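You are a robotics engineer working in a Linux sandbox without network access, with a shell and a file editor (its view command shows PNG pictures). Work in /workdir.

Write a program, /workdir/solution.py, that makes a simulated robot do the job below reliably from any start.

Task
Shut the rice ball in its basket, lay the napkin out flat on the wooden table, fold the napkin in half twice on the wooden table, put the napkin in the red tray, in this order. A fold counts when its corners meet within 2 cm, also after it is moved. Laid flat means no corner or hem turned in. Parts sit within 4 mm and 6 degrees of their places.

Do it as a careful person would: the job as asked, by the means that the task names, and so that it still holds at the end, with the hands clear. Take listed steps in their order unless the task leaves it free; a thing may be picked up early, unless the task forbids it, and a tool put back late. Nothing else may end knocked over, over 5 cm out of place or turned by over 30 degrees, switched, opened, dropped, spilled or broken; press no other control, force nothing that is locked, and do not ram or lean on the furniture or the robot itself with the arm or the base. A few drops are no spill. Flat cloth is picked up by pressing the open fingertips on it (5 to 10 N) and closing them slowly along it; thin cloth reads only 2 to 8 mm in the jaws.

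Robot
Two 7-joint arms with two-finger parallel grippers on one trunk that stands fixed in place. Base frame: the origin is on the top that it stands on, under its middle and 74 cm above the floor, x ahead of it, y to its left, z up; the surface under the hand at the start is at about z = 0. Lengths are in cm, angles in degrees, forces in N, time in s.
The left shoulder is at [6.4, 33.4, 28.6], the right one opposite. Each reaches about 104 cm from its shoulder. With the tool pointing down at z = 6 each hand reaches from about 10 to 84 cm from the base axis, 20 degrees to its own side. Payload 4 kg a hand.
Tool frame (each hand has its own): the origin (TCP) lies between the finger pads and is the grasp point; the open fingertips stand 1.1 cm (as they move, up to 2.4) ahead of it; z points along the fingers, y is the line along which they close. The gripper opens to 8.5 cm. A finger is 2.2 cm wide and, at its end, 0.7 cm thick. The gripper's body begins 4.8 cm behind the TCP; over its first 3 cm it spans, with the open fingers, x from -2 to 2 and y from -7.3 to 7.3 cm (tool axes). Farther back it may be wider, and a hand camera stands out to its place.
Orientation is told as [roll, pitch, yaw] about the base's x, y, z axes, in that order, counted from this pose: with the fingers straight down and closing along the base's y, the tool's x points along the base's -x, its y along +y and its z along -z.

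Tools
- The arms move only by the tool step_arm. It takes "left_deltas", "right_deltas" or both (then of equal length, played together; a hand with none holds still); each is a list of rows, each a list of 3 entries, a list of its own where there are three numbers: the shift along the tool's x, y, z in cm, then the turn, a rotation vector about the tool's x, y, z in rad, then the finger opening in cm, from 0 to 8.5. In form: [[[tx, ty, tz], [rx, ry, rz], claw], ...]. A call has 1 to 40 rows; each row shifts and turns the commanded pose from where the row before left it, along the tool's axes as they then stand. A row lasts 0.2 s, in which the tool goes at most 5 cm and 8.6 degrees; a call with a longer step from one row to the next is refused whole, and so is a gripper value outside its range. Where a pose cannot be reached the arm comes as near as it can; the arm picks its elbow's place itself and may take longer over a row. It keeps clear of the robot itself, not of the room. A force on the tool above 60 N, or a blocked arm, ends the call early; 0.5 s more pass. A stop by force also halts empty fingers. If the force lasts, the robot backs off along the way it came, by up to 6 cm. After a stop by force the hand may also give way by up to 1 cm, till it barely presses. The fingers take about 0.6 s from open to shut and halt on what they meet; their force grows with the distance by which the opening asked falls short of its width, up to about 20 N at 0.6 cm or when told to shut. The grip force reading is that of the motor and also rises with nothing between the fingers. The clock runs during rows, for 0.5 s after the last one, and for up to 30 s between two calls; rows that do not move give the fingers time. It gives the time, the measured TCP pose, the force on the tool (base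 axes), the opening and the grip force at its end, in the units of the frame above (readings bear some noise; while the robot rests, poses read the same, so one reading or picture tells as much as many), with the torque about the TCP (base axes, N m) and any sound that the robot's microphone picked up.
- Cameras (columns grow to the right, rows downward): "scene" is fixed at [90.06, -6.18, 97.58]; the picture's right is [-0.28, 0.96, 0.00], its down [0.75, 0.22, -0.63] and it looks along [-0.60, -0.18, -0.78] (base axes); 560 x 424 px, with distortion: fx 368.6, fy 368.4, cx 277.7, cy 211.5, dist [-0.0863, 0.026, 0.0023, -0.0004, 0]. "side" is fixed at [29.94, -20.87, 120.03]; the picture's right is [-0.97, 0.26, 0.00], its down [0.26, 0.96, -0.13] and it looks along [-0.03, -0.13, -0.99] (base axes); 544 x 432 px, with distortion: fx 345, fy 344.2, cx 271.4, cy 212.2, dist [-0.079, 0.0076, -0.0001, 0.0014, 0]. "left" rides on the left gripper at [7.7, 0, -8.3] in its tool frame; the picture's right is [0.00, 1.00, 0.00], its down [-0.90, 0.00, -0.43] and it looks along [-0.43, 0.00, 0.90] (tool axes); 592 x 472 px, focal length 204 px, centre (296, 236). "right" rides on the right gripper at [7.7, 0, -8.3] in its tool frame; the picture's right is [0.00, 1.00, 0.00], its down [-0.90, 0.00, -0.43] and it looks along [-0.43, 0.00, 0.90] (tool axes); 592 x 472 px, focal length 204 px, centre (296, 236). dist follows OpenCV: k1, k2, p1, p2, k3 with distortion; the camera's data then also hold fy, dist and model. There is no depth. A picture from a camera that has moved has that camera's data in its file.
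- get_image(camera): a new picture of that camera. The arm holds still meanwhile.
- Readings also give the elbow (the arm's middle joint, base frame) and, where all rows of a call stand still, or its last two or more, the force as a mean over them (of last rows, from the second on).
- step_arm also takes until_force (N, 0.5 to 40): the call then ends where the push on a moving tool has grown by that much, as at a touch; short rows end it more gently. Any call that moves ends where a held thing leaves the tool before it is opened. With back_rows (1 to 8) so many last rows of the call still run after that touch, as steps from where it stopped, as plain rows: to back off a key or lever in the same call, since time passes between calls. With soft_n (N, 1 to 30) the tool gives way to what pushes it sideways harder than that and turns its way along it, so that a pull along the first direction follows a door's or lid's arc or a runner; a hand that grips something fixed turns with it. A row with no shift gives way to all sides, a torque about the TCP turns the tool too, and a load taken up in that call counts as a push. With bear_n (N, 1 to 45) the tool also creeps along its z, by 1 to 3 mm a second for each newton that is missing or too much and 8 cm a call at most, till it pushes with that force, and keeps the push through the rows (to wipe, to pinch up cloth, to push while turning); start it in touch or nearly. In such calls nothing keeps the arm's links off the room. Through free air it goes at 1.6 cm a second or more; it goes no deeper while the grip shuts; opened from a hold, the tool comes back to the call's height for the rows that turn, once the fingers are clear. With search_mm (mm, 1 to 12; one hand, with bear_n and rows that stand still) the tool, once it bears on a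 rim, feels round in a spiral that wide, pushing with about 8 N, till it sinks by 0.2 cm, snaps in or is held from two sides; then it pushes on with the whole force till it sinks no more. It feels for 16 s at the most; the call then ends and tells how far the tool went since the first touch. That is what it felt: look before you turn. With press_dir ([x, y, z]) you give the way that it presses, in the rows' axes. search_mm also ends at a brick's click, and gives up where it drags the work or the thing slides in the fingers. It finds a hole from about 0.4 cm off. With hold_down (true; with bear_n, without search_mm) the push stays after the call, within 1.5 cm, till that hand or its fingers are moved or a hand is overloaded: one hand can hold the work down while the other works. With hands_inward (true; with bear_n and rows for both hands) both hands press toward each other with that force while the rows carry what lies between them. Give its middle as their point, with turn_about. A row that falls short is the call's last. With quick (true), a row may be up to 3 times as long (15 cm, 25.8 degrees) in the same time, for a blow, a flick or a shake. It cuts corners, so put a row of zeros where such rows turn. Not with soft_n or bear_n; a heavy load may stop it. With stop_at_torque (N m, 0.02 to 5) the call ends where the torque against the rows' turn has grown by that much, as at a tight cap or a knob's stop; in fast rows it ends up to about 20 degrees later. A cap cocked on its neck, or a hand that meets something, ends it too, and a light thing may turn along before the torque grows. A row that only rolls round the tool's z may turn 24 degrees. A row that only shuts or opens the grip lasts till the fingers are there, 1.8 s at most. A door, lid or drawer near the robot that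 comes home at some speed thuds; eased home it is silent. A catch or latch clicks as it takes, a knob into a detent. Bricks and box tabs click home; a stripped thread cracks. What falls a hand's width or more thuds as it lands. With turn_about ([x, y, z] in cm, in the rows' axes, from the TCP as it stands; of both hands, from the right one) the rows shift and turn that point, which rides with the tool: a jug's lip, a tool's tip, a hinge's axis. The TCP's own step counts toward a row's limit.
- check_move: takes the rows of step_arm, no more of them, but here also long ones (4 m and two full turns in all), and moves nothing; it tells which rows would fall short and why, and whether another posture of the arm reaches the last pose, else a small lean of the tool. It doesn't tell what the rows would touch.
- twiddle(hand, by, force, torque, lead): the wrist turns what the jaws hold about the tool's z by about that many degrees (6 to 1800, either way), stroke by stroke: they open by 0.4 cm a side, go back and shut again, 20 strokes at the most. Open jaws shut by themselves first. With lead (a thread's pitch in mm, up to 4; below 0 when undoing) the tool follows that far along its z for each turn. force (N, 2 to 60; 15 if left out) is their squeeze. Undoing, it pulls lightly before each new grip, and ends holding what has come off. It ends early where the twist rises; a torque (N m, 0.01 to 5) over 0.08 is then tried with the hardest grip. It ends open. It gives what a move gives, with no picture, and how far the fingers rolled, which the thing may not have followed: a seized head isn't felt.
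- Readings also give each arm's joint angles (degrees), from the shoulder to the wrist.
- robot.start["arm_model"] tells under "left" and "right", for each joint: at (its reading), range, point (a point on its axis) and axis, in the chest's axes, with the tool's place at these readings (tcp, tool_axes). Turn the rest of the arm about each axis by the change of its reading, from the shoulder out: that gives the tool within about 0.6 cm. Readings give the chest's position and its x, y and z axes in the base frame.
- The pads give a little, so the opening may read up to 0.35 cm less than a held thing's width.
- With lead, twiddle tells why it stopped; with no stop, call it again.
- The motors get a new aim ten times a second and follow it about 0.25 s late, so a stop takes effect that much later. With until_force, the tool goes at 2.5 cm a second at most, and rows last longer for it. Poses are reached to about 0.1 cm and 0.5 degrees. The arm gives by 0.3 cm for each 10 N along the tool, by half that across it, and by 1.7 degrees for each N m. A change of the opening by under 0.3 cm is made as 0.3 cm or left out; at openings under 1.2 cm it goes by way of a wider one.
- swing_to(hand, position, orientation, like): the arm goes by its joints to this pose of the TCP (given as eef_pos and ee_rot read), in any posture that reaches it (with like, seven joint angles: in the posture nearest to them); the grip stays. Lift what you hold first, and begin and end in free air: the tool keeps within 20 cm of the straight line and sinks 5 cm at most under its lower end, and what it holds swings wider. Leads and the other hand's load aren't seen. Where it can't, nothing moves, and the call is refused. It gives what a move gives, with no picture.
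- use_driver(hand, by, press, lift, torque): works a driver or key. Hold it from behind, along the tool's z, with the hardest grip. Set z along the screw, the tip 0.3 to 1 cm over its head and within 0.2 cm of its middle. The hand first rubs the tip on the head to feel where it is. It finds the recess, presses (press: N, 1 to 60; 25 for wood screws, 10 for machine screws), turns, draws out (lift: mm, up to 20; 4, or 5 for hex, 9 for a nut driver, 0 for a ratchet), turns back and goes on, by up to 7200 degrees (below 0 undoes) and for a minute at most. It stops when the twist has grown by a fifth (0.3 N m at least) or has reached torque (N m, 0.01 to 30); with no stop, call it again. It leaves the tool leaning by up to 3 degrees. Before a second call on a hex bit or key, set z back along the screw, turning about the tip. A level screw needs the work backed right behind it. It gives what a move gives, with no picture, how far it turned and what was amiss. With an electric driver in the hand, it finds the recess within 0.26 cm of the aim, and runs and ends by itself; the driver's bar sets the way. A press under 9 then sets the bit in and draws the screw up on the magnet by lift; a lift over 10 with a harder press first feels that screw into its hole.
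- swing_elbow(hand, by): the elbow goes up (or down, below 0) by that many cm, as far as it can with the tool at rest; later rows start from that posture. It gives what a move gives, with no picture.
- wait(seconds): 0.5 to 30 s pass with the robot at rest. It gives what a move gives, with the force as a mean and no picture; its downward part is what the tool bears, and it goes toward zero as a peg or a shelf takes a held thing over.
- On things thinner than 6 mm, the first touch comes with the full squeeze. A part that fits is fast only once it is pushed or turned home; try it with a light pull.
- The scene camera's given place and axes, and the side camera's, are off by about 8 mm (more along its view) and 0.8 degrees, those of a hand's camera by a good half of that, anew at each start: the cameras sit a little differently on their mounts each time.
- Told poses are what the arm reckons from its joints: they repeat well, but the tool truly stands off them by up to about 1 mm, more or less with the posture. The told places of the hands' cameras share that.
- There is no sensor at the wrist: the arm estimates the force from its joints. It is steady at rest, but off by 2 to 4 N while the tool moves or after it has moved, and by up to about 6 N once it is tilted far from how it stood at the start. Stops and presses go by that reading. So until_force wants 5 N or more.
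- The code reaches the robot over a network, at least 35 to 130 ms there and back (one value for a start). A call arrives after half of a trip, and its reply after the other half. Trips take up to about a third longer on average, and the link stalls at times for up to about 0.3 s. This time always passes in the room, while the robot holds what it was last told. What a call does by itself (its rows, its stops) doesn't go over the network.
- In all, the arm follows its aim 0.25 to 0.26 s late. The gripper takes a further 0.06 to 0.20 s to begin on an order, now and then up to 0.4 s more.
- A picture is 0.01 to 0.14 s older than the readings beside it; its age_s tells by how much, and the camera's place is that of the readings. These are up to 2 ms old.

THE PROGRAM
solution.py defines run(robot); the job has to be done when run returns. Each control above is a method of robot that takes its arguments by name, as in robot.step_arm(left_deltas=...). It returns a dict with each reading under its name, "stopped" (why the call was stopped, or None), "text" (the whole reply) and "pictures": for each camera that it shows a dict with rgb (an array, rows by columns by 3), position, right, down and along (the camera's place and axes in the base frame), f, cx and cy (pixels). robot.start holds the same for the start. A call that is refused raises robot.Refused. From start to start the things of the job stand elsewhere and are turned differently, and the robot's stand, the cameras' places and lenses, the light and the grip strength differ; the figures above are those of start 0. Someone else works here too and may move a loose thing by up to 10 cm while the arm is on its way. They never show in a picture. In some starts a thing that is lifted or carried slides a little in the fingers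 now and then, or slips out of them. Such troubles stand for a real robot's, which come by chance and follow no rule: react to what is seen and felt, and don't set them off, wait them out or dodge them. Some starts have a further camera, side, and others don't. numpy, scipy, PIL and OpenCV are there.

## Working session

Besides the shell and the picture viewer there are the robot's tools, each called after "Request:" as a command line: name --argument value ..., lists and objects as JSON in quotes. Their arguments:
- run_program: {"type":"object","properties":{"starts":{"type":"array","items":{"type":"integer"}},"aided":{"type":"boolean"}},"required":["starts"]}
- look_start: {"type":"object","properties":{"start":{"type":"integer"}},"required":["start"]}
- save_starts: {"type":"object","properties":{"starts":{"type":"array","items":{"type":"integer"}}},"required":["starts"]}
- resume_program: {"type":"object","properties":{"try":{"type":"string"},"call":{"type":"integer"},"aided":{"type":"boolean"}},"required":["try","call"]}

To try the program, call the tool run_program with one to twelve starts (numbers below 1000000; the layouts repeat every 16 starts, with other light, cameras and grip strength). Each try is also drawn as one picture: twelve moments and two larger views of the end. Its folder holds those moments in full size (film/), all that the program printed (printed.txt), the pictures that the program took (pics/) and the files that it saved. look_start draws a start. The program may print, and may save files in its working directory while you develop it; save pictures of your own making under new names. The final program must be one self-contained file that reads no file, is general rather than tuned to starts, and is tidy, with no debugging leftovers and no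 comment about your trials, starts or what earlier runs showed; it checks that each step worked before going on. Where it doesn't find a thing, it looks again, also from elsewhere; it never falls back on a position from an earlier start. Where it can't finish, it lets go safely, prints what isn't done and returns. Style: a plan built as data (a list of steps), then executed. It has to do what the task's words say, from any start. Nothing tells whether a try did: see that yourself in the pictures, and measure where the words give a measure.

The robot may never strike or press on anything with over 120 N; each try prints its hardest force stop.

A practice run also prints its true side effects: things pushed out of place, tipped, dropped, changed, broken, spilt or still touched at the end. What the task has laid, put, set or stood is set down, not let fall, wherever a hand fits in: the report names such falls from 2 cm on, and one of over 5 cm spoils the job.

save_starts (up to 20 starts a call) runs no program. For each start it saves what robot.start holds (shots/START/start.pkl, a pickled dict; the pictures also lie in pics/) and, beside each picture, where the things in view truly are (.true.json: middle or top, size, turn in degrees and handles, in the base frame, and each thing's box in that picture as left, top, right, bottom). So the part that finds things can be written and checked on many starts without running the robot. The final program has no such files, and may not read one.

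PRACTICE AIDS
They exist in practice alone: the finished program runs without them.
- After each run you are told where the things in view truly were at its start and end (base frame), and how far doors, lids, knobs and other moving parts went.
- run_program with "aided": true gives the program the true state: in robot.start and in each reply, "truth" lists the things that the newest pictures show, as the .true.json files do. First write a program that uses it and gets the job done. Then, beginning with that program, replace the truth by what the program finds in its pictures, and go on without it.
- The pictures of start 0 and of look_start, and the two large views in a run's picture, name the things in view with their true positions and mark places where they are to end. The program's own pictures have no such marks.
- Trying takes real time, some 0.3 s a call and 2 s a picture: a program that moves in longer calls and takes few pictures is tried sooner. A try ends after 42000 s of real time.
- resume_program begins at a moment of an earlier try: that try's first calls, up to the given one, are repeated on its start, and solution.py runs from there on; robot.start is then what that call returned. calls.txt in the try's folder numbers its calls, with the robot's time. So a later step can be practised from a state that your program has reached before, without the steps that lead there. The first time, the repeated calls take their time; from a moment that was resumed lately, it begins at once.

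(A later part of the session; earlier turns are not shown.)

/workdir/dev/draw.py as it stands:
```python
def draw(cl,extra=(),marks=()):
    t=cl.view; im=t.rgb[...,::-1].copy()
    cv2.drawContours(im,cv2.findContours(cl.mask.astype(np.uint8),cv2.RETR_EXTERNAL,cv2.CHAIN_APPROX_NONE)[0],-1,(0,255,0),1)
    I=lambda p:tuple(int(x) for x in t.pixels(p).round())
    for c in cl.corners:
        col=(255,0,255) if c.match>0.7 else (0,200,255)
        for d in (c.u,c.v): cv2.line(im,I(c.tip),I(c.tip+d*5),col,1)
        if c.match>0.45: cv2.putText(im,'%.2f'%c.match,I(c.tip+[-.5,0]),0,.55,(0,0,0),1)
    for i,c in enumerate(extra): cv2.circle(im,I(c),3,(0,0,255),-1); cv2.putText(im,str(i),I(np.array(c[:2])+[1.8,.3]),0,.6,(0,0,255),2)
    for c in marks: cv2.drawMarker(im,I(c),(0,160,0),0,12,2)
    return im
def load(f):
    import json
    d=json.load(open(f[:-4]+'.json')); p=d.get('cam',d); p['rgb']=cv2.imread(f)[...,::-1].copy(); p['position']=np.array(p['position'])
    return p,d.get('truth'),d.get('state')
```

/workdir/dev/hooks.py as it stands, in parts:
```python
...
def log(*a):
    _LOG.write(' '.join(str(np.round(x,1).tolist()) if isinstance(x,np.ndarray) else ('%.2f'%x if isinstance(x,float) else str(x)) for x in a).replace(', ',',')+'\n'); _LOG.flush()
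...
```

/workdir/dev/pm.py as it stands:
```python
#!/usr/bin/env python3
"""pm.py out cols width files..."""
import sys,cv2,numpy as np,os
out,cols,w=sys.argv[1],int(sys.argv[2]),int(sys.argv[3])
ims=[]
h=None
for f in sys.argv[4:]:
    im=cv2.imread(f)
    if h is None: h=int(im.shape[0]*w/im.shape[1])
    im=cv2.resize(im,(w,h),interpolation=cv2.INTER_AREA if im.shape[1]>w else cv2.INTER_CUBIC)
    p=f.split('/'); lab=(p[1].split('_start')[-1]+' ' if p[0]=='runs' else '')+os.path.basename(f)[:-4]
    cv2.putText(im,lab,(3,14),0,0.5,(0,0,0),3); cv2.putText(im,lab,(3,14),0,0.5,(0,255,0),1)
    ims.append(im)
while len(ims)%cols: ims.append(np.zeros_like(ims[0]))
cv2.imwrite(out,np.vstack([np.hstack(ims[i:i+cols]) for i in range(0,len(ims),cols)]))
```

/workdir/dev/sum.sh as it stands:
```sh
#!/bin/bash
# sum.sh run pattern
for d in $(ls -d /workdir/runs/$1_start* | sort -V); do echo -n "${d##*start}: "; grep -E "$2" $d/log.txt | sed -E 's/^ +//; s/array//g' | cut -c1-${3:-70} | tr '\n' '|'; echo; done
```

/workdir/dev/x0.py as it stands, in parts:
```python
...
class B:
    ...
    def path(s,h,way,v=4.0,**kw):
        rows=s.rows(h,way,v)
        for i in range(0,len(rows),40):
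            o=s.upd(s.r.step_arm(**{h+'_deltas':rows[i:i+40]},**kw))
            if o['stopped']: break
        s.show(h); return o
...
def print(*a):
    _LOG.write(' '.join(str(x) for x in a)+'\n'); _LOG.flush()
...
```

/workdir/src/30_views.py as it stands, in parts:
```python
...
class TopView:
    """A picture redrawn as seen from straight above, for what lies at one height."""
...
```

Request:
run_program --starts '[16,17,18,19,22,23,24,25,26,27,28,29]' --aided true

```text
start 16: the program ran to its end; ended at 72 s after 42 calls; force stops 0; side effects: none; picture: runs/010_start16/film.png
truly, at the start (base frame, cm): rice basket middle [42.8, -52.2, 4.0], turned 108.0 degrees; sticky rice ball middle [53.8, -67.6, 2.8], turned 100.0 degrees; woven lid middle [36.8, -77.9, 3.7], turned -43.0 degrees; napkin middle [16.2, -72.6, 1.8], its own corners [[19.8, -67.7, 0.1], [25.5, -76.9, 1.8], [16.2, -82.4, 0.1], [0.8, -65.4, 0.2]], 35% lying open; wooden table top [16.5, -22.5, 0.0], turned -90.0 degrees; rice tray top [35.7, 5.5, 0.4], turned 95.0 degrees; red tray middle [35.7, 5.5, 1.0], turned 95.0 degrees
truly, at the end (base frame, cm): rice basket middle [42.8, -52.2, 4.0], turned 108.0 degrees; sticky rice ball middle [42.2, -52.0, 5.6], turned 103.0 degrees; woven lid middle [42.9, -52.2, 7.6], turned -38.0 degrees; napkin middle [16.2, -72.6, 1.8], its own corners [[19.8, -67.7, 0.1], [25.5, -76.9, 1.8], [16.2, -82.4, 0.1], [0.8, -65.4, 0.2]], 35% lying open; wooden table top [16.5, -22.5, 0.0], turned -90.0 degrees; rice tray top [35.7, 5.5, 0.4], turned 95.0 degrees; rice board middle [45.1, -74.0, 0.5], turned 78.0 degrees; red tray middle [35.7, 5.5, 1.0], turned 95.0 degrees

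start 17: the program ran to its end; ended at 68 s after 41 calls; force stops 0; side effects: none; picture: runs/010_start17/film.png
truly, at the start (base frame, cm): rice basket middle [45.5, -45.8, 4.0], turned -148.0 degrees; sticky rice ball middle [55.3, -66.9, 2.2], turned -6.0 degrees; woven lid middle [43.1, -77.4, 3.6], turned -57.0 degrees; napkin middle [18.8, -71.6, 1.8], its own corners [[21.5, -67.8, 0.1], [28.6, -72.0, 2.2], [21.7, -83.9, 0.1], [6.1, -66.1, 0.1]], 37% lying open; wooden table top [16.5, -17.5, 0.0], turned -90.0 degrees; rice tray top [38.3, 9.1, 0.4], turned 78.0 degrees; rice board middle [47.2, -65.7, 0.5], turned 82.0 degrees; red tray middle [38.3, 9.1, 1.0], turned 78.0 degrees; salad leaflet middle [11.1, -114.0, 13.3], turned 90.0 degrees
truly, at the end (base frame, cm): rice basket middle [45.6, -45.7, 4.0], turned -147.0 degrees; sticky rice ball middle [55.3, -66.9, 2.2], turned -6.0 degrees; woven lid middle [45.6, -45.8, 7.6], turned -56.0 degrees; napkin middle [18.8, -71.6, 1.8], its own corners [[21.5, -67.8, 0.1], [28.6, -72.0, 2.2], [21.7, -83.9, 0.1], [6.1, -66.1, 0.1]], 37% lying open; wooden table top [16.5, -17.5, 0.0], turned -90.0 degrees; rice tray top [38.3, 9.1, 0.4], turned 78.0 degrees; rice board middle [47.2, -65.7, 0.5], turned 82.0 degrees; red tray middle [38.3, 9.1, 1.0], turned 78.0 degrees

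start 18: the program ran to its end; ended at 77 s after 44 calls; force stops 0; side effects: none; picture: runs/010_start18/film.png
truly, at the start (base frame, cm): rice basket middle [43.6, -55.7, 4.0], turned 107.0 degrees; sticky rice ball middle [36.9, -66.2, 2.2], turned 1.0 degrees; woven lid middle [37.5, -85.1, 3.6], turned 150.0 degrees; napkin middle [15.5, -86.2, 1.7], its own corners [[20.6, -82.9, 0.1], [25.5, -90.4, 0.8], [16.0, -95.5, 0.1], [3.2, -81.4, 0.1]], 33% lying open; wooden table top [16.5, -27.5, 0.0], turned -90.0 degrees; rice tray top [37.8, -6.6, 0.4], turned 113.0 degrees; red tray middle [37.8, -6.6, 1.0], turned 113.0 degrees
truly, at the end (base frame, cm): rice basket middle [44.7, -55.5, 4.0], turned 105.0 degrees; sticky rice ball middle [43.8, -55.6, 5.6], turned -2.0 degrees; woven lid middle [35.2, -85.2, 3.0], turned 153.0 degrees; napkin middle [15.5, -86.2, 1.7], its own corners [[20.6, -82.9, 0.1], [25.5, -90.4, 0.8], [16.0, -95.5, 0.1], [3.2, -81.4, 0.1]], 33% lying open; wooden table top [16.5, -27.5, 0.0], turned -90.0 degrees; rice tray top [37.8, -6.6, 0.4], turned 113.0 degrees; rice board middle [45.8, -77.3, 0.5], turned 90.0 degrees; red tray middle [37.8, -6.6, 1.0], turned 113.0 degrees

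start 19: the program ran to its end; ended at 73 s after 44 calls; force stops 0; side effects: none; picture: runs/010_start19/film.png
truly, at the start (base frame, cm): rice basket middle [45.6, -49.8, 4.0], turned -93.0 degrees; sticky rice ball middle [44.6, -64.0, 3.2], turned -109.0 degrees; woven lid middle [38.7, -77.8, 3.9], turned 124.0 degrees; napkin middle [20.2, -77.7, 1.7], its own corners [[24.9, -76.5, 0.1], [29.3, -81.7, 1.8], [21.9, -93.3, 0.1], [5.9, -72.1, 0.1]], 34% lying open; wooden table top [16.5, -22.5, 0.0], turned -90.0 degrees; rice tray top [35.6, 5.2, 0.4], turned 79.0 degrees; red tray middle [35.6, 5.2, 1.0], turned 79.0 degrees; rice board middle [41.5, -69.5, 0.5], turned 90.0 degrees
truly, at the end (base frame, cm): rice basket middle [45.5, -50.0, 4.0], turned -93.0 degrees; sticky rice ball middle [45.6, -50.3, 5.6], turned -111.0 degrees; woven lid middle [45.4, -50.1, 7.6], turned 120.0 degrees; napkin middle [20.2, -77.7, 1.7], its own corners [[24.9, -76.5, 0.1], [29.3, -81.7, 1.8], [21.9, -93.3, 0.1], [5.9, -72.1, 0.1]], 34% lying open; wooden table top [16.5, -22.5, 0.0], turned -90.0 degrees; rice tray top [35.6, 5.2, 0.4], turned 79.0 degrees; rice board middle [41.5, -69.5, 0.5], turned 90.0 degrees; red tray middle [35.6, 5.2, 1.0], turned 79.0 degrees

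start 22: the program ran to its end; ended at 80 s after 43 calls; force stops 0; side effects: none; picture: runs/010_start22/film.png
truly, at the start (base frame, cm): rice basket middle [46.8, -57.5, 4.0], turned 9.0 degrees; sticky rice ball middle [45.7, -91.1, 2.7], turned 2.0 degrees; woven lid middle [34.7, -87.6, 3.5], turned 172.0 degrees; napkin middle [17.7, -86.9, 1.8], its own corners [[21.8, -85.5, 0.1], [27.7, -91.3, 1.3], [16.7, -94.3, 0.1], [7.3, -73.9, 0.1]], 34% lying open; wooden table top [16.5, -27.5, 0.0], turned -90.0 degrees; rice tray top [37.0, -2.8, 0.4], turned 107.0 degrees; red tray middle [37.0, -2.8, 1.0], turned 107.0 degrees
truly, at the end (base frame, cm): rice basket middle [46.9, -57.2, 4.0], turned 9.0 degrees; sticky rice ball middle [47.0, -56.5, 5.6], turned 1.0 degrees; woven lid middle [46.9, -57.1, 7.6], turned 173.0 degrees; napkin middle [17.7, -86.9, 1.8], its own corners [[21.8, -85.5, 0.1], [27.7, -91.3, 1.3], [16.7, -94.3, 0.1], [7.3, -73.9, 0.1]], 34% lying open; wooden table top [16.5, -27.5, 0.0], turned -90.0 degrees; rice tray top [37.0, -2.8, 0.4], turned 107.0 degrees; rice board middle [43.8, -78.3, 0.5], turned 82.0 degrees; red tray middle [37.0, -2.8, 1.0], turned 107.0 degrees

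start 23: the program ran to its end; ended at 75 s after 44 calls; force stops 0; side effects: rice ball broken; picture: runs/010_start23/film.png
truly, at the start (base frame, cm): rice basket middle [46.9, -50.3, 4.0], turned -159.0 degrees; sticky rice ball middle [43.5, -64.8, 3.2], turned -84.0 degrees; woven lid middle [37.5, -82.7, 3.6], turned 156.0 degrees; napkin middle [11.8, -75.6, 1.5], its own corners [[15.7, -74.7, 0.1], [19.6, -83.1, 0.9], [7.6, -87.1, 0.1], [5.1, -62.4, 0.1]], 31% lying open; wooden table top [16.5, -22.5, 0.0], turned -90.0 degrees; rice tray top [33.0, 5.8, 0.4], turned 71.0 degrees; red tray middle [33.0, 5.8, 1.0], turned 71.0 degrees; rice board middle [44.2, -73.2, 0.5], turned 76.0 degrees
truly, at the end (base frame, cm): rice basket middle [46.6, -50.1, 4.0], turned -158.0 degrees; sticky rice ball middle [46.6, -50.4, 5.6], turned -83.0 degrees; woven lid middle [46.5, -50.2, 7.6], turned 154.0 degrees; napkin middle [11.8, -75.6, 1.5], its own corners [[15.7, -74.7, 0.1], [19.6, -83.1, 0.9], [7.6, -87.1, 0.1], [5.1, -62.4, 0.1]], 31% lying open; wooden table top [16.5, -22.5, 0.0], turned -90.0 degrees; rice tray top [33.0, 5.8, 0.4], turned 71.0 degrees; rice board middle [44.2, -73.2, 0.5], turned 76.0 degrees; red tray middle [33.0, 5.8, 1.0], turned 71.0 degrees

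start 24: the program ran to its end; ended at 74 s after 44 calls; force stops 0; side effects: none; picture: runs/010_start24/film.png
truly, at the start (base frame, cm): rice basket middle [43.1, -49.0, 4.0], turned 123.0 degrees; sticky rice ball middle [48.7, -63.7, 3.2], turned 20.0 degrees; woven lid middle [40.3, -83.8, 3.6], turned 51.0 degrees; napkin middle [21.2, -77.9, 1.6], its own corners [[25.7, -77.8, 0.1], [26.8, -87.9, 1.8], [17.1, -89.8, 0.1], [12.7, -62.8, 0.3]], 36% lying open; wooden table top [16.5, -22.5, 0.0], turned -90.0 degrees; rice tray top [35.8, 3.8, 0.4], turned 58.0 degrees; red tray middle [35.8, 3.8, 1.0], turned 58.0 degrees; rice board middle [43.4, -70.3, 0.5], turned 82.0 degrees
truly, at the end (base frame, cm): rice basket middle [42.9, -49.1, 4.0], turned 124.0 degrees; sticky rice ball middle [42.8, -49.2, 5.6], turned 20.0 degrees; woven lid middle [42.8, -49.2, 7.6], turned 53.0 degrees; napkin middle [21.2, -77.9, 1.6], its own corners [[25.7, -77.8, 0.1], [26.8, -87.9, 1.8], [17.1, -89.8, 0.1], [12.7, -62.8, 0.3]], 36% lying open; wooden table top [16.5, -22.5, 0.0], turned -90.0 degrees; rice tray top [35.8, 3.8, 0.4], turned 58.0 degrees; rice board middle [43.3, -70.4, 0.5], turned 82.0 degrees; red tray middle [35.8, 3.8, 1.0], turned 58.0 degrees

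start 25: the program ran to its end; ended at 83 s after 43 calls; force stops 0; side effects: none; picture: runs/010_start25/film.png
truly, at the start (base frame, cm): rice basket middle [47.6, -50.3, 4.0], turned 71.0 degrees; sticky rice ball middle [34.3, -62.6, 2.8], turned 140.0 degrees; woven lid middle [42.9, -81.6, 3.7], turned -61.0 degrees; napkin middle [22.9, -78.9, 1.9], its own corners [[25.2, -76.0, 0.1], [30.3, -81.4, 0.1], [21.2, -89.6, 0.1], [10.5, -69.2, 0.1]], 33% lying open; wooden table top [16.5, -22.5, 0.0], turned -90.0 degrees; rice tray top [39.4, 4.1, 0.4], turned 102.0 degrees; red tray middle [39.4, 4.1, 1.0], turned 102.0 degrees; rice board middle [41.2, -69.9, 0.5], turned 90.0 degrees
truly, at the end (base frame, cm): rice basket middle [47.4, -50.3, 4.0], turned 70.0 degrees; sticky rice ball middle [48.1, -50.3, 5.6], turned 133.0 degrees; woven lid middle [47.5, -50.4, 7.6], turned -60.0 degrees; napkin middle [22.9, -78.9, 1.9], its own corners [[25.2, -76.0, 0.1], [30.3, -81.4, 0.1], [21.2, -89.6, 0.1], [10.5, -69.2, 0.1]], 33% lying open; wooden table top [16.5, -22.5, 0.0], turned -90.0 degrees; rice tray top [39.4, 4.1, 0.4], turned 102.0 degrees; rice board middle [41.2, -69.9, 0.5], turned 90.0 degrees; red tray middle [39.4, 4.1, 1.0], turned 102.0 degrees

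start 26: the program ran to its end; ended at 67 s after 42 calls; force stops 0; side effects: none; picture: runs/010_start26/film.png
truly, at the start (base frame, cm): rice basket middle [46.6, -53.7, 4.0], turned -172.0 degrees; sticky rice ball middle [38.7, -68.2, 2.3], turned -171.0 degrees; woven lid middle [38.1, -87.2, 3.6], turned -131.0 degrees; napkin middle [19.4, -83.9, 1.7], its own corners [[22.5, -81.3, 0.1], [30.0, -86.2, 1.6], [20.4, -93.1, 0.1], [5.0, -76.0, 0.1]], 32% lying open; wooden table top [16.5, -27.5, 0.0], turned -90.0 degrees; rice tray top [39.9, -0.4, 0.4], turned 92.0 degrees; red tray middle [39.9, -0.4, 1.0], turned 92.0 degrees
truly, at the end (base frame, cm): rice basket middle [46.8, -53.9, 4.0], turned -171.0 degrees; sticky rice ball middle [47.0, -54.1, 5.6], turned -170.0 degrees; woven lid middle [47.0, -54.0, 7.6], turned -132.0 degrees; napkin middle [19.4, -83.9, 1.7], its own corners [[22.5, -81.3, 0.1], [30.0, -86.2, 1.6], [20.4, -93.1, 0.1], [5.0, -76.0, 0.1]], 32% lying open; wooden table top [16.5, -27.5, 0.0], turned -90.0 degrees; rice tray top [39.9, -0.4, 0.4], turned 92.0 degrees; rice board middle [45.1, -75.5, 0.5], turned 78.0 degrees; red tray middle [39.9, -0.4, 1.0], turned 92.0 degrees

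start 27: the program ran to its end; ended at 93 s after 45 calls; force stops 0; side effects: none; picture: runs/010_start27/film.png
truly, at the start (base frame, cm): rice basket middle [43.1, -51.7, 4.0], turned 162.0 degrees; sticky rice ball middle [46.4, -71.5, 2.2], turned 29.0 degrees; woven lid middle [33.0, -87.1, 3.6], turned -70.0 degrees; napkin middle [10.0, -80.6, 1.8], its own corners [[14.1, -78.3, 0.1], [18.7, -86.1, 0.8], [10.6, -91.1, 0.1], [-2.4, -70.8, 0.1]], 28% lying open; wooden table top [11.5, -27.5, 0.0], turned -90.0 degrees; rice tray top [31.5, -5.9, 0.4], turned 81.0 degrees; red tray middle [31.5, -5.9, 1.0], turned 81.0 degrees; rice board middle [38.7, -76.8, 0.5], turned 96.0 degrees
truly, at the end (base frame, cm): rice basket middle [43.7, -51.2, 4.0], turned 166.0 degrees; sticky rice ball middle [43.8, -51.2, 5.6], turned 33.0 degrees; woven lid middle [43.8, -51.1, 7.6], turned -70.0 degrees; napkin middle [10.0, -80.6, 1.8], its own corners [[14.1, -78.3, 0.1], [18.7, -86.1, 0.8], [10.6, -91.1, 0.1], [-2.4, -70.8, 0.1]], 28% lying open; wooden table top [11.5, -27.5, 0.0], turned -90.0 degrees; rice tray top [31.5, -5.9, 0.4], turned 81.0 degrees; rice board middle [38.7, -76.8, 0.5], turned 96.0 degrees; red tray middle [31.5, -5.9, 1.0], turned 81.0 degrees

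start 28: the program ran to its end; ended at 72 s after 42 calls; force stops 0; side effects: none; picture: runs/010_start28/film.png
truly, at the start (base frame, cm): rice basket middle [50.1, -47.3, 4.0], turned -20.0 degrees; sticky rice ball middle [38.7, -60.2, 2.9], turned 66.0 degrees; woven lid middle [41.2, -76.9, 3.6], turned 2.0 degrees; napkin middle [16.5, -79.9, 1.7], its own corners [[21.2, -77.9, 0.1], [23.5, -87.3, 1.8], [14.1, -89.0, 0.1], [4.7, -68.6, 0.4]], 31% lying open; wooden table top [16.5, -22.5, 0.0], turned -90.0 degrees; rice tray top [38.4, 3.4, 0.4], turned 89.0 degrees; red tray middle [38.4, 3.4, 1.0], turned 89.0 degrees; rice board middle [46.2, -66.9, 0.5], turned 96.0 degrees
truly, at the end (base frame, cm): rice basket middle [50.1, -47.3, 4.0], turned -20.0 degrees; sticky rice ball middle [51.0, -47.3, 5.6], turned 67.0 degrees; woven lid middle [50.1, -47.3, 7.6], turned 7.0 degrees; napkin middle [16.5, -79.9, 1.7], its own corners [[21.2, -77.9, 0.1], [23.5, -87.3, 1.8], [14.1, -89.0, 0.1], [4.7, -68.6, 0.4]], 31% lying open; wooden table top [16.5, -22.5, 0.0], turned -90.0 degrees; rice tray top [38.4, 3.4, 0.4], turned 89.0 degrees; rice board middle [46.2, -66.9, 0.5], turned 96.0 degrees; red tray middle [38.4, 3.4, 1.0], turned 89.0 degrees

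start 29: the program ran to its end; ended at 67 s after 42 calls; force stops 0; side effects: none; picture: runs/010_start29/film.png
truly, at the start (base frame, cm): rice basket middle [44.1, -49.5, 4.0], turned 44.0 degrees; sticky rice ball middle [35.6, -70.7, 2.2], turned 14.0 degrees; woven lid middle [48.5, -80.7, 3.7], turned -70.0 degrees; napkin middle [17.0, -73.2, 1.7], its own corners [[20.6, -71.5, 0.1], [27.1, -75.1, 1.2], [15.2, -84.8, 0.1], [4.3, -62.5, 0.1]], 33% lying open; wooden table top [16.5, -22.5, 0.0], turned -90.0 degrees; rice tray top [35.5, 1.9, 0.4], turned 100.0 degrees; red tray middle [35.5, 1.9, 1.0], turned 100.0 degrees; rice board middle [45.5, -70.0, 0.5], turned 90.0 degrees
truly, at the end (base frame, cm): rice basket middle [44.0, -49.5, 4.0], turned 44.0 degrees; sticky rice ball middle [44.1, -49.6, 5.6], turned 11.0 degrees; woven lid middle [44.0, -49.6, 7.6], turned -67.0 degrees; napkin middle [17.0, -73.2, 1.7], its own corners [[20.6, -71.5, 0.1], [27.1, -75.1, 1.2], [15.2, -84.8, 0.1], [4.3, -62.5, 0.1]], 33% lying open; wooden table top [16.5, -22.5, 0.0], turned -90.0 degrees; rice tray top [35.5, 1.9, 0.4], turned 100.0 degrees; rice board middle [45.5, -70.0, 0.5], turned 90.0 degrees; red tray middle [35.5, 1.9, 1.0], turned 100.0 degrees
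```

```bash
cd /workdir; dev/sum.sh 010 'VARIANT|GRIP|TR (up|in)' 48 | sed 's/VARIANT //; s/TR //g'; dev/sum.sh 010 'TR (lid|touch)|SEAT' 58 | sed 's/TR //g'; grep -h '!!' runs/010_start*/log.txt | sed -E 's/.*!! //' | cut -c1-90 | sed -E 's/row [0-9]+/row/' | sort | uniq -c; awk '/TR out/{f=1} f' runs/010_start18/log.txt | sed -E 's/ el\[.*j7=[-0-9]*//' | cut -c1-150; cat runs/010_start23/printed.txt | head
```

```text
16: 0 up 0.40 want 6 tilt 18|GRIP 4.80 5.11 9.90|up ([53.7,-67.5,13.2],19)|in ([42.7,-52.1,7.6],18) ([42.8,-52.2,4.0],0)|GRIP 4.80 5.11 9.00|
17: 1 up 0.80 want 10 tilt 2|GRIP 5.10 5.04 26.60|up ([55.3,-66.9,2.2],2)|in ([55.3,-66.9,2.2],2) ([45.5,-45.8,4.0],0)|GRIP 5.10 5.08 0.10|
18: 2 up 1.10 want 10 tilt 0|GRIP 4.20 4.29 1.50|up ([36.9,-66.1,12.4],0)|in ([43.6,-55.8,6.8],0) ([43.6,-55.7,4.0],0)|GRIP 4.20 4.29 1.50|
19: 3 up 0.40 want 50 tilt 0|GRIP 4.20 4.81 24.80|up ([44.7,-63.9,13.2],0)|in ([45.7,-49.8,7.7],0) ([45.6,-49.8,4.0],0)|GRIP 4.20 4.77 24.50|
22: 6 up 0.40 want 10 tilt 17|GRIP 4.50 4.96 15.30|up ([45.6,-91.1,13.2],17)|in ([46.9,-57.6,7.2],13) ([46.8,-57.5,4.0],0)|GRIP 4.50 4.96 14.40|
23: 7 up 0.80 want 50 tilt 0|GRIP 4.20 4.64 20.50|up ([43.5,-64.8,12.8],0)|in ([46.9,-50.4,7.2],0) ([46.9,-50.3,4.0],0)|GRIP 4.20 4.64 20.60|
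24: 8 up 1.10 want 6 tilt 0|GRIP 4.20 4.29 2.10|up ([48.7,-63.7,12.3],0)|in ([43.1,-49.1,6.7],0) ([43.1,-49.0,4.0],0)|GRIP 4.20 4.23 0.70|
25: 9 up 0.40 want 10 tilt 21|GRIP 4.80 5.04 15.40|up ([34.4,-62.6,13.3],20)|in ([47.6,-50.4,7.7],20) ([47.6,-50.3,4.0],0)|GRIP 4.80 5.04 13.50|
26: 10 up 0.80 want 10 tilt 2|GRIP 4.80 5.12 11.50|up ([38.8,-68.3,12.8],2)|in ([46.7,-53.8,7.2],2) ([46.6,-53.7,4.0],0)|GRIP 4.80 5.12 11.50|
27: 11 up 1.10 want 50 tilt 0|GRIP 4.20 4.28 1.90|up ([46.4,-71.5,12.3],1)|in ([43.1,-51.7,6.8],1) ([43.1,-51.7,4.0],0)|GRIP 4.20 4.23 1.10|
28: 12 up 0.40 want 6 tilt 23|GRIP 4.80 5.08 15.90|up ([38.7,-60.2,13.3],23)|in ([50.2,-47.3,7.7],23) ([50.1,-47.3,4.0],0)|GRIP 4.80 5.08 15.30|
29: 13 up 0.80 want 10 tilt 0|GRIP 4.80 5.08 14.20|up ([35.5,-70.7,12.9],0)|in ([44.1,-49.6,7.2],0) ([44.1,-49.5,4.0],0)|GRIP 4.80 5.08 14.10|
16: lid0 ([36.8,-77.9,3.7],9)|lid1 ([36.9,-78.2,4.0],0)|lid2 ([36.8,-77.9,15.3],0)|SEAT err 0.20 z 11.09|touch ([42.8,-52.2,7.6],0) ([42.8,-52.2,4.0],0)|
17: lid0 ([43.1,-77.4,3.6],8)|lid1 ([43.1,-77.5,3.9],2)|lid2 ([43.0,-77.1,14.8],3)|SEAT err 0.20 z 11.27|touch ([45.7,-45.8,7.6],0) ([45.6,-45.7,4.0],0)|
18: lid0 ([37.5,-85.1,3.6],7)|lid1 ([37.7,-85.3,3.8],4)|lid2 ([35.2,-85.2,3.0],0)|SEAT err 0.20 z 10.11|touch ([35.2,-85.2,3.0],0) ([43.6,-55.7,4.0],0)|
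19: lid0 ([38.6,-77.8,3.9],7)|lid1 ([38.2,-77.9,4.0],0)|lid2 ([38.2,-77.7,15.1],0)|SEAT err 0.30 z 11.26|touch ([45.4,-50.1,7.6],0) ([45.5,-50.0,4.0],0)|
22: lid0 ([34.7,-87.6,3.5],7)|lid1 ([35.0,-87.6,3.6],7)|lid2 ([34.9,-87.6,15.1],6)|SEAT err 0.45 z 11.22|touch ([46.9,-57.1,7.6],0) ([46.9,-57.2,4.0],0)|
23: lid0 ([37.5,-82.7,3.6],8)|lid1 ([37.4,-82.7,3.8],4)|lid2 ([37.2,-82.5,14.9],4)|SEAT err 0.45 z 11.21|touch ([46.6,-50.2,7.6],0) ([46.6,-50.1,4.0],0)|
24: lid0 ([40.3,-83.9,3.6],8)|lid1 ([40.4,-83.9,3.8],3)|lid2 ([40.3,-83.7,15.0],3)|SEAT err 0.45 z 11.22|touch ([42.8,-49.2,7.6],0) ([42.9,-49.1,4.0],0)|
25: lid0 ([42.9,-81.6,3.7],9)|lid1 ([43.1,-81.7,4.0],0)|lid2 ([42.9,-81.4,15.1],1)|SEAT err 0.60 z 14.50|touch ([47.7,-50.9,10.9],1) ([47.7,-50.3,4.0],0)|SEAT search 11.19 stopped in row 8 (right hand): it sank a|
26: lid0 ([38.1,-87.2,3.6],7)|lid1 ([38.1,-87.1,3.8],4)|lid2 ([38.0,-87.0,15.0],3)|SEAT err 0.60 z 11.66|touch ([47.0,-54.0,8.0],6) ([46.8,-53.9,4.0],0)|
27: lid0 ([33.0,-87.1,3.6],7)|lid1 ([33.2,-87.3,3.6],7)|lid2 ([33.2,-87.1,15.0],6)|SEAT err 0.60 z 14.64|touch ([43.4,-51.5,11.0],3) ([43.0,-51.7,4.0],0)|SEAT search 11.21 None|
28: lid0 ([41.2,-76.9,3.6],7)|lid1 ([41.4,-77.1,3.7],5)|lid2 ([41.4,-77.0,15.0],4)|SEAT err 0.20 z 11.21|touch ([50.1,-47.3,7.6],0) ([50.2,-47.3,4.0],0)|
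29: lid0 ([48.5,-80.7,3.7],9)|lid1 ([48.7,-80.6,3.9],3)|lid2 ([48.6,-80.5,15.1],4)|SEAT err 0.20 z 11.22|touch ([43.9,-49.6,7.6],0) ([44.0,-49.5,4.0],0)|
      9 stopped in row (right hand): the force on the tool changed by as much as was asked; the
      2 stopped in row (right hand): the force on the tool changed by as much as was asked; the 
      3 stopped in row (right hand): the held thing left the tool; the commanded pose is now the
      1 the right tool went since the first touch: [-0.32,0.6,-3.27] / stopped in row (right han
      1 the right tool went since the first touch: [0.5,0.44,-0.08]
   TR out ([43.5,-55.7,5.6],0) ([43.6,-55.7,4.0],0)
#32 t=58.9 step_ R [37.4,-85.1,13.9] [0,0,90] g5.04/0 F[1,1,0] 
#33 pic right
#34 t=60.7 step_ R [37.5,-85.1,7.1] [0,0,90] g5.04/0 F[3,2,0] 
   TR lid0 ([37.5,-85.1,3.6],7)
#35 t=62.5 step_ R [37.6,-85.2,7.5] [0,0,90] g2.16/26 F[0,1,4] 
   TR lid1 ([37.7,-85.3,3.8],4)
#36 t=64.1 step_ R [37.4,-85.0,18.5] [0,0,90] g0.00/22 F[2,1,-1] !! stopped in row 6 (right hand): the held thing left the tool; the commanded pose is
#37 pic right
   TR lid2 ([35.2,-85.2,3.0],0)
#38 t=67.7 step_ R [43.6,-51.0,21.7] [0,0,90] g0.00/22 F[1,2,1] 
#39 pic right
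#40 t=69.7 step_ R [45.7,-55.4,15.5] [0,0,90] g0.00/22 F[2,1,0] 
#41 t=73.1 step_ R [45.7,-55.5,10.1] [0,0,90] g0.00/22 F[0,1,2] 
   SEAT err 0.20 z 10.11
   TR touch ([35.2,-85.2,3.0],0) ([43.6,-55.7,4.0],0)
#42 t=74.5 step_ R [45.6,-55.4,10.1] [0,0,90] g5.01/0 F[2,1,0] 
#43 t=76.3 step_ R [43.6,-48.0,20.7] [0,0,90] g5.01/0 F[1,1,-1] 
#44 pic right
   TR end ([35.2,-85.2,3.0],0) ([44.7,-55.5,4.0],0) ([43.8,-55.6,5.6],0)
```

```bash
cd /workdir && awk '/VARIANT/{f=1} /TR out/{f=0} f' runs/010_start17/log.txt | sed -E 's/ el\[.*j7=[-0-9]*//' | cut -c1-150|head -14; for s in 18 22 29 23; do awk '/VARIANT/{f=1} /TR grip/{f=0} f' runs/010_start$s/log.txt | grep -oE 'g[0-9.]+/[0-9]+' | tr '\n' ' '; echo; done; python3 dev/pm.py v/a.png 4 480 runs/010_start{16,17,18,22,26,27,28,29}/p00[45]_right.png runs/010_start{16,17,26,27}/p00[23]_left.png
```

```text
VARIANT 1 up 0.80 want 10 tilt 2
#15 t=32.1 step_ R [55.3,-66.9,14.0] [0,0,172] g7.52/0 F[1,-1,-1] 
#16 pic right
#17 t=34.0 step_ R [55.2,-66.9,5.2] [0,0,172] g7.52/0 F[0,-1,2] 
#18 t=35.4 step_ R [55.2,-66.9,5.2] [0,0,172] g6.04/0 F[0,-1,2] 
#19 t=36.6 step_ R [55.2,-66.9,5.2] [0,0,172] g5.72/0 F[0,-1,2] 
#20 t=37.8 step_ R [55.2,-66.9,5.2] [0,0,172] g5.44/0 F[0,-1,2] 
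#21 t=39.0 step_ R [55.3,-66.9,5.3] [0,0,172] g5.04/27 F[0,0,2] 
   GRIP 5.10 5.04 26.60
   TR grip ([55.3,-66.8,2.2],2)
#22 t=39.8 step_ R [55.2,-66.9,6.6] [0,0,172] g5.08/0 F[1,-3,0] !! stopped in row 2 (right hand): the held thing left the tool; the commanded pose is 
   TR up ([55.3,-66.9,2.2],2)
#23 t=43.0 step_ R [37.8,-44.6,18.8] [0,0,172] g5.08/0 F[0,-2,0] 
#24 pic right
g7.53/0 g7.53/0 g6.00/0 g5.73/0 g5.40/0 g5.13/1 g4.83/0 g4.35/2 g4.29/2 
g7.51/0 g7.51/0 g6.03/0 g5.71/0 g5.45/0 g5.25/3 g5.05/10 g4.96/15 
g7.51/0 g7.51/0 g6.03/0 g5.71/0 g5.45/0 g5.16/6 g5.08/14 
g7.52/0 g7.52/0 g6.04/0 g5.72/0 g5.43/0 g5.24/4 g5.11/14 g5.00/20 g4.64/20 
```

View /workdir/v/a.png

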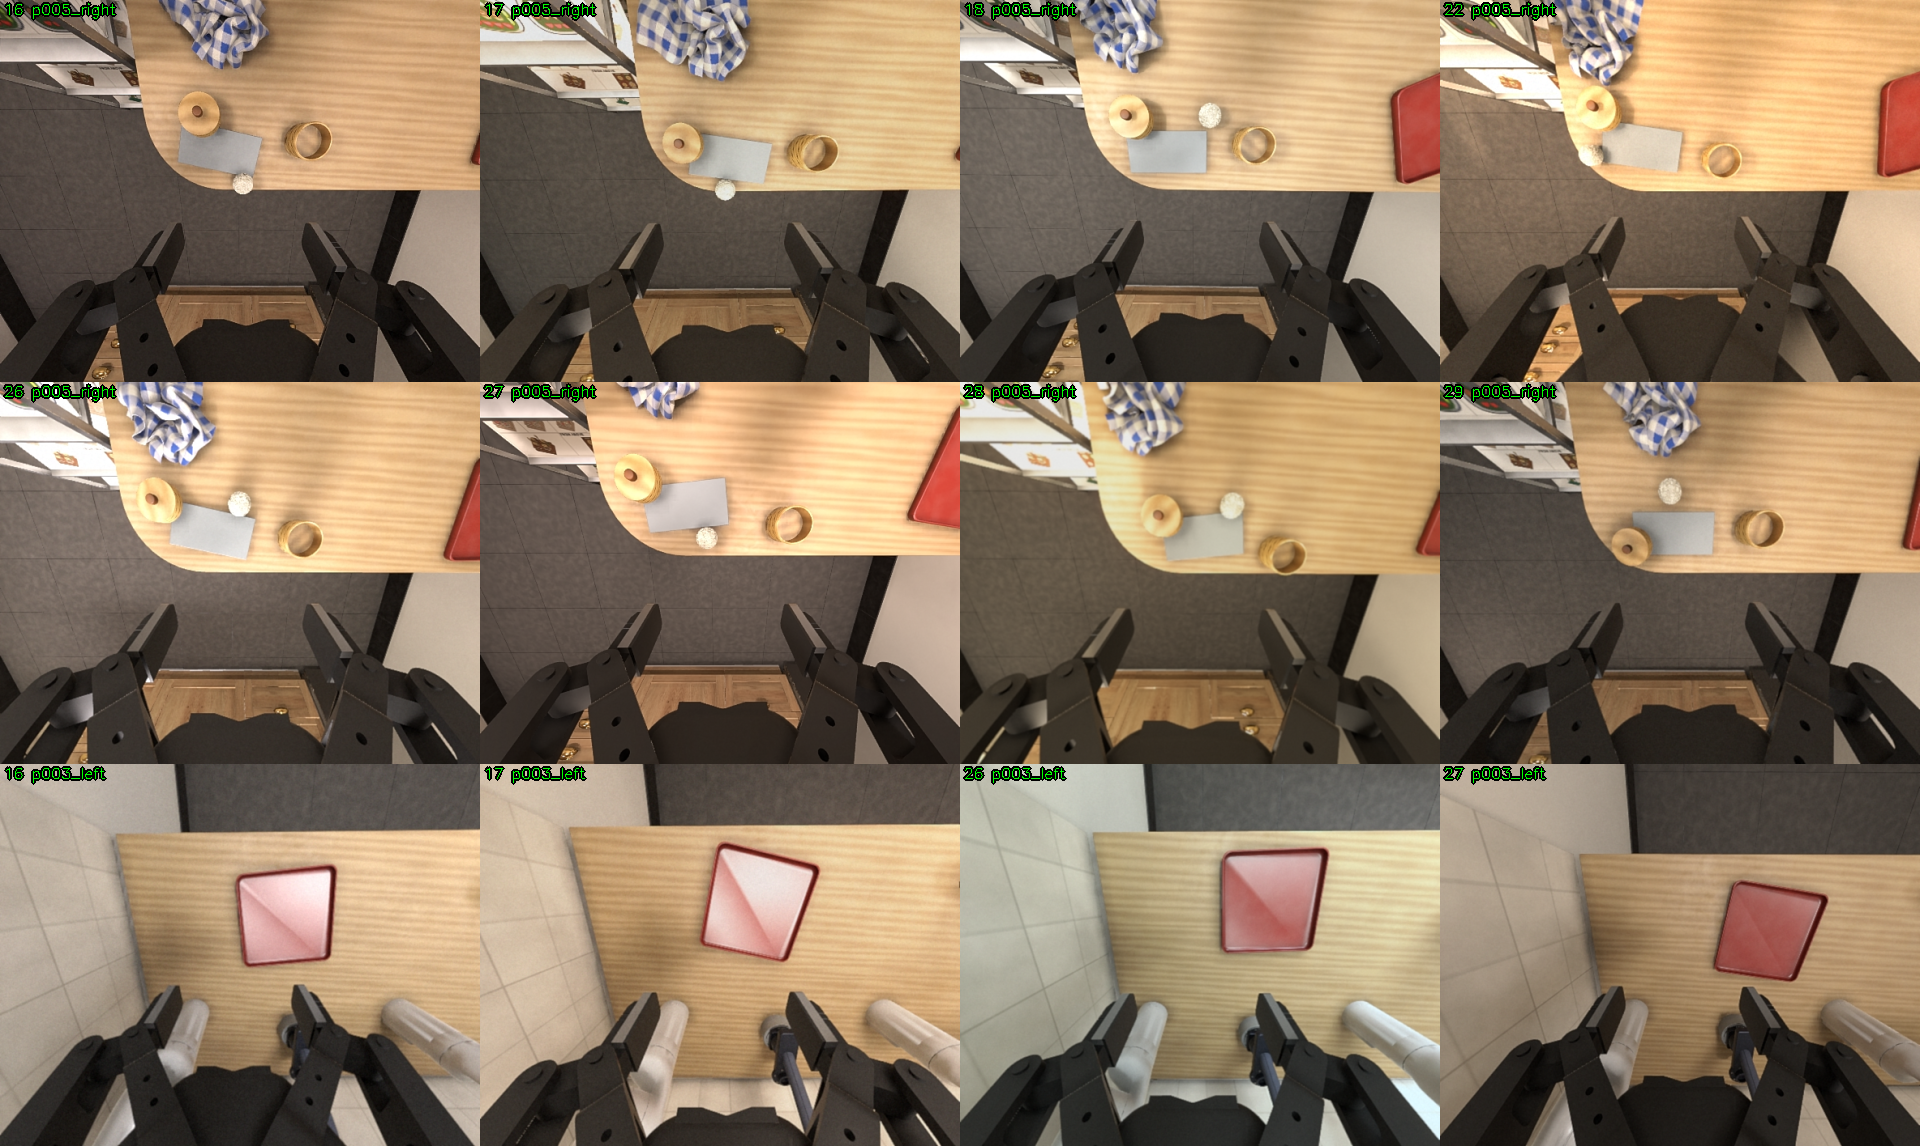

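```bash
cd /workdir
python3 - <<'E'
import sys; sys.path.insert(0,'/workdir')
src=''.join(open(f).read() for f in ['src/10_geometry.py','src/20_rig.py','src/30_views.py','dev/draw.py']); exec(src)
import glob
for s in (16,17,18,19,22,23,24,25,26,27,28,29):
    fs=sorted(glob.glob('runs/010_start%d/p0*_right.png'%s))
    p,T,_=load(fs[0]); out=[]
    def col(name,z,r0,r1,c=None):
        c=np.array(T[name]['centre'][:2]) if c is None else c; v=TopView(p,c,8,z); d=np.linalg.norm(v.grid-c,axis=-1); m=(d>=r0)&(d<=r1)
        return np.median(v.warmth[m]),np.median(v.redness[m]),np.log(np.median(v.light[m]))
    w=np.array(col(None,0,0,6,np.array([33,-50.])))
    f=lambda c:'%5.2f %5.2f %5.2f'%tuple(np.array(c)-w)
    print(s,'wood %.2f %.2f %3d'%(w[0],w[1],np.exp(w[2])),'|ball',f(col('sticky rice ball',3.5,0,1.5)),'|knob',f(col('woven lid',6.3,0,0.7)),'|lid',f(col('woven lid',4.4,2.3,3.8)),'|brd',f(col('rice board',1,0,2)),'|rim',f(col('rice basket',8,3.9,4.3)),'|floor',f(col(None,0,0,2,np.array([62,-70.]))))
# radial profiles from close views
for name,k,z in (('rice basket',1,8),('woven lid',3,4.4),('sticky rice ball',4,3)):
  for s in (19,29):
    fs=sorted(glob.glob('runs/010_start%d/p0*_right.png'%s)); p,T,_=load(fs[k]); c=np.array(T[name]['centre'][:2]); v=TopView(p,c,8,z,0.04)
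    cv2.imwrite('v/t_%s_%d.png'%(name[-4:].strip(),s),v.rgb[...,::-1])
E
python3 dev/pm.py v/a.png 6 300 v/t_*_19.png v/t_*_29.png
```

```text
16 wood 0.51 0.23 170 |ball -0.33 -0.15  0.31 |knob  0.23  0.17 -0.40 |lid  0.12  0.03  0.01 |brd -0.46 -0.19 -0.03 |rim  0.10  0.02 -0.00 |floor -0.29 -0.10 -0.74
17 wood 0.46 0.17 185 |ball -0.40 -0.16  0.22 |knob  0.08  0.13 -0.33 |lid  0.06  0.01 -0.01 |brd -0.42 -0.16  0.06 |rim  0.10  0.02 -0.04 |floor -0.23 -0.06 -0.78
18 wood 0.44 0.17 190 |ball -0.32 -0.15  0.23 |knob  0.01  0.06 -0.15 |lid -0.04 -0.07  0.16 |brd -0.43 -0.18  0.01 |rim  0.11  0.01 -0.02 |floor -0.28 -0.09 -0.66
19 wood 0.46 0.16 214 |ball -0.42 -0.16  0.18 |knob  0.25  0.13 -0.57 |lid  0.07  0.02 -0.03 |brd -0.41 -0.16 -0.04 |rim -0.00  0.00 -0.01 |floor -0.24 -0.06 -0.75
22 wood 0.60 0.24 201 |ball -0.49 -0.24  0.22 |knob  0.23  0.16 -0.19 |lid -0.19 -0.20  0.12 |brd -0.43 -0.17  0.07 |rim  0.00 -0.00 -0.07 |floor -0.26 -0.07 -0.68
23 wood 0.56 0.22 147 |ball -0.42 -0.19  0.45 |knob  0.27  0.19 -0.24 |lid  0.13  0.02  0.19 |brd -0.44 -0.18  0.22 |rim  0.02 -0.00  0.08 |floor -0.33 -0.11 -0.73
24 wood 0.46 0.19 162 |ball -0.32 -0.15  0.25 |knob  0.13  0.15 -0.44 |lid  0.13  0.04 -0.04 |brd -0.45 -0.19 -0.02 |rim  0.44  0.12 -0.43 |floor -0.28 -0.10 -0.76
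25 wood 0.52 0.20 168 |ball -0.34 -0.14  0.23 |knob  0.10  0.12 -0.39 |lid  0.06  0.00  0.11 |brd -0.52 -0.21  0.10 |rim  0.05  0.02 -0.08 |floor -0.31 -0.10 -0.83
26 wood 0.51 0.21 184 |ball -0.46 -0.21  0.33 |knob  0.09  0.11 -0.14 |lid -0.10 -0.12  0.19 |brd -0.49 -0.20  0.17 |rim -0.01 -0.04  0.10 |floor -0.31 -0.10 -0.53
27 wood 0.50 0.22 208 |ball -0.37 -0.20  0.16 |knob  0.23  0.19 -0.34 |lid -0.05 -0.14  0.06 |brd -0.42 -0.17  0.01 |rim -0.03 -0.08  0.02 |floor -0.26 -0.08 -0.76
28 wood 0.56 0.19 177 |ball -0.41 -0.17  0.23 |knob  0.27  0.18 -0.35 |lid -0.06 -0.06  0.10 |brd -0.44 -0.17  0.08 |rim  0.05 -0.01 -0.05 |floor -0.25 -0.07 -0.76
29 wood 0.53 0.22 172 |ball -0.33 -0.14  0.21 |knob  0.13  0.15 -0.57 |lid  0.10  0.02 -0.08 |brd -0.48 -0.20  0.02 |rim  0.18  0.03 -0.11 |floor -0.30 -0.11 -0.72
```

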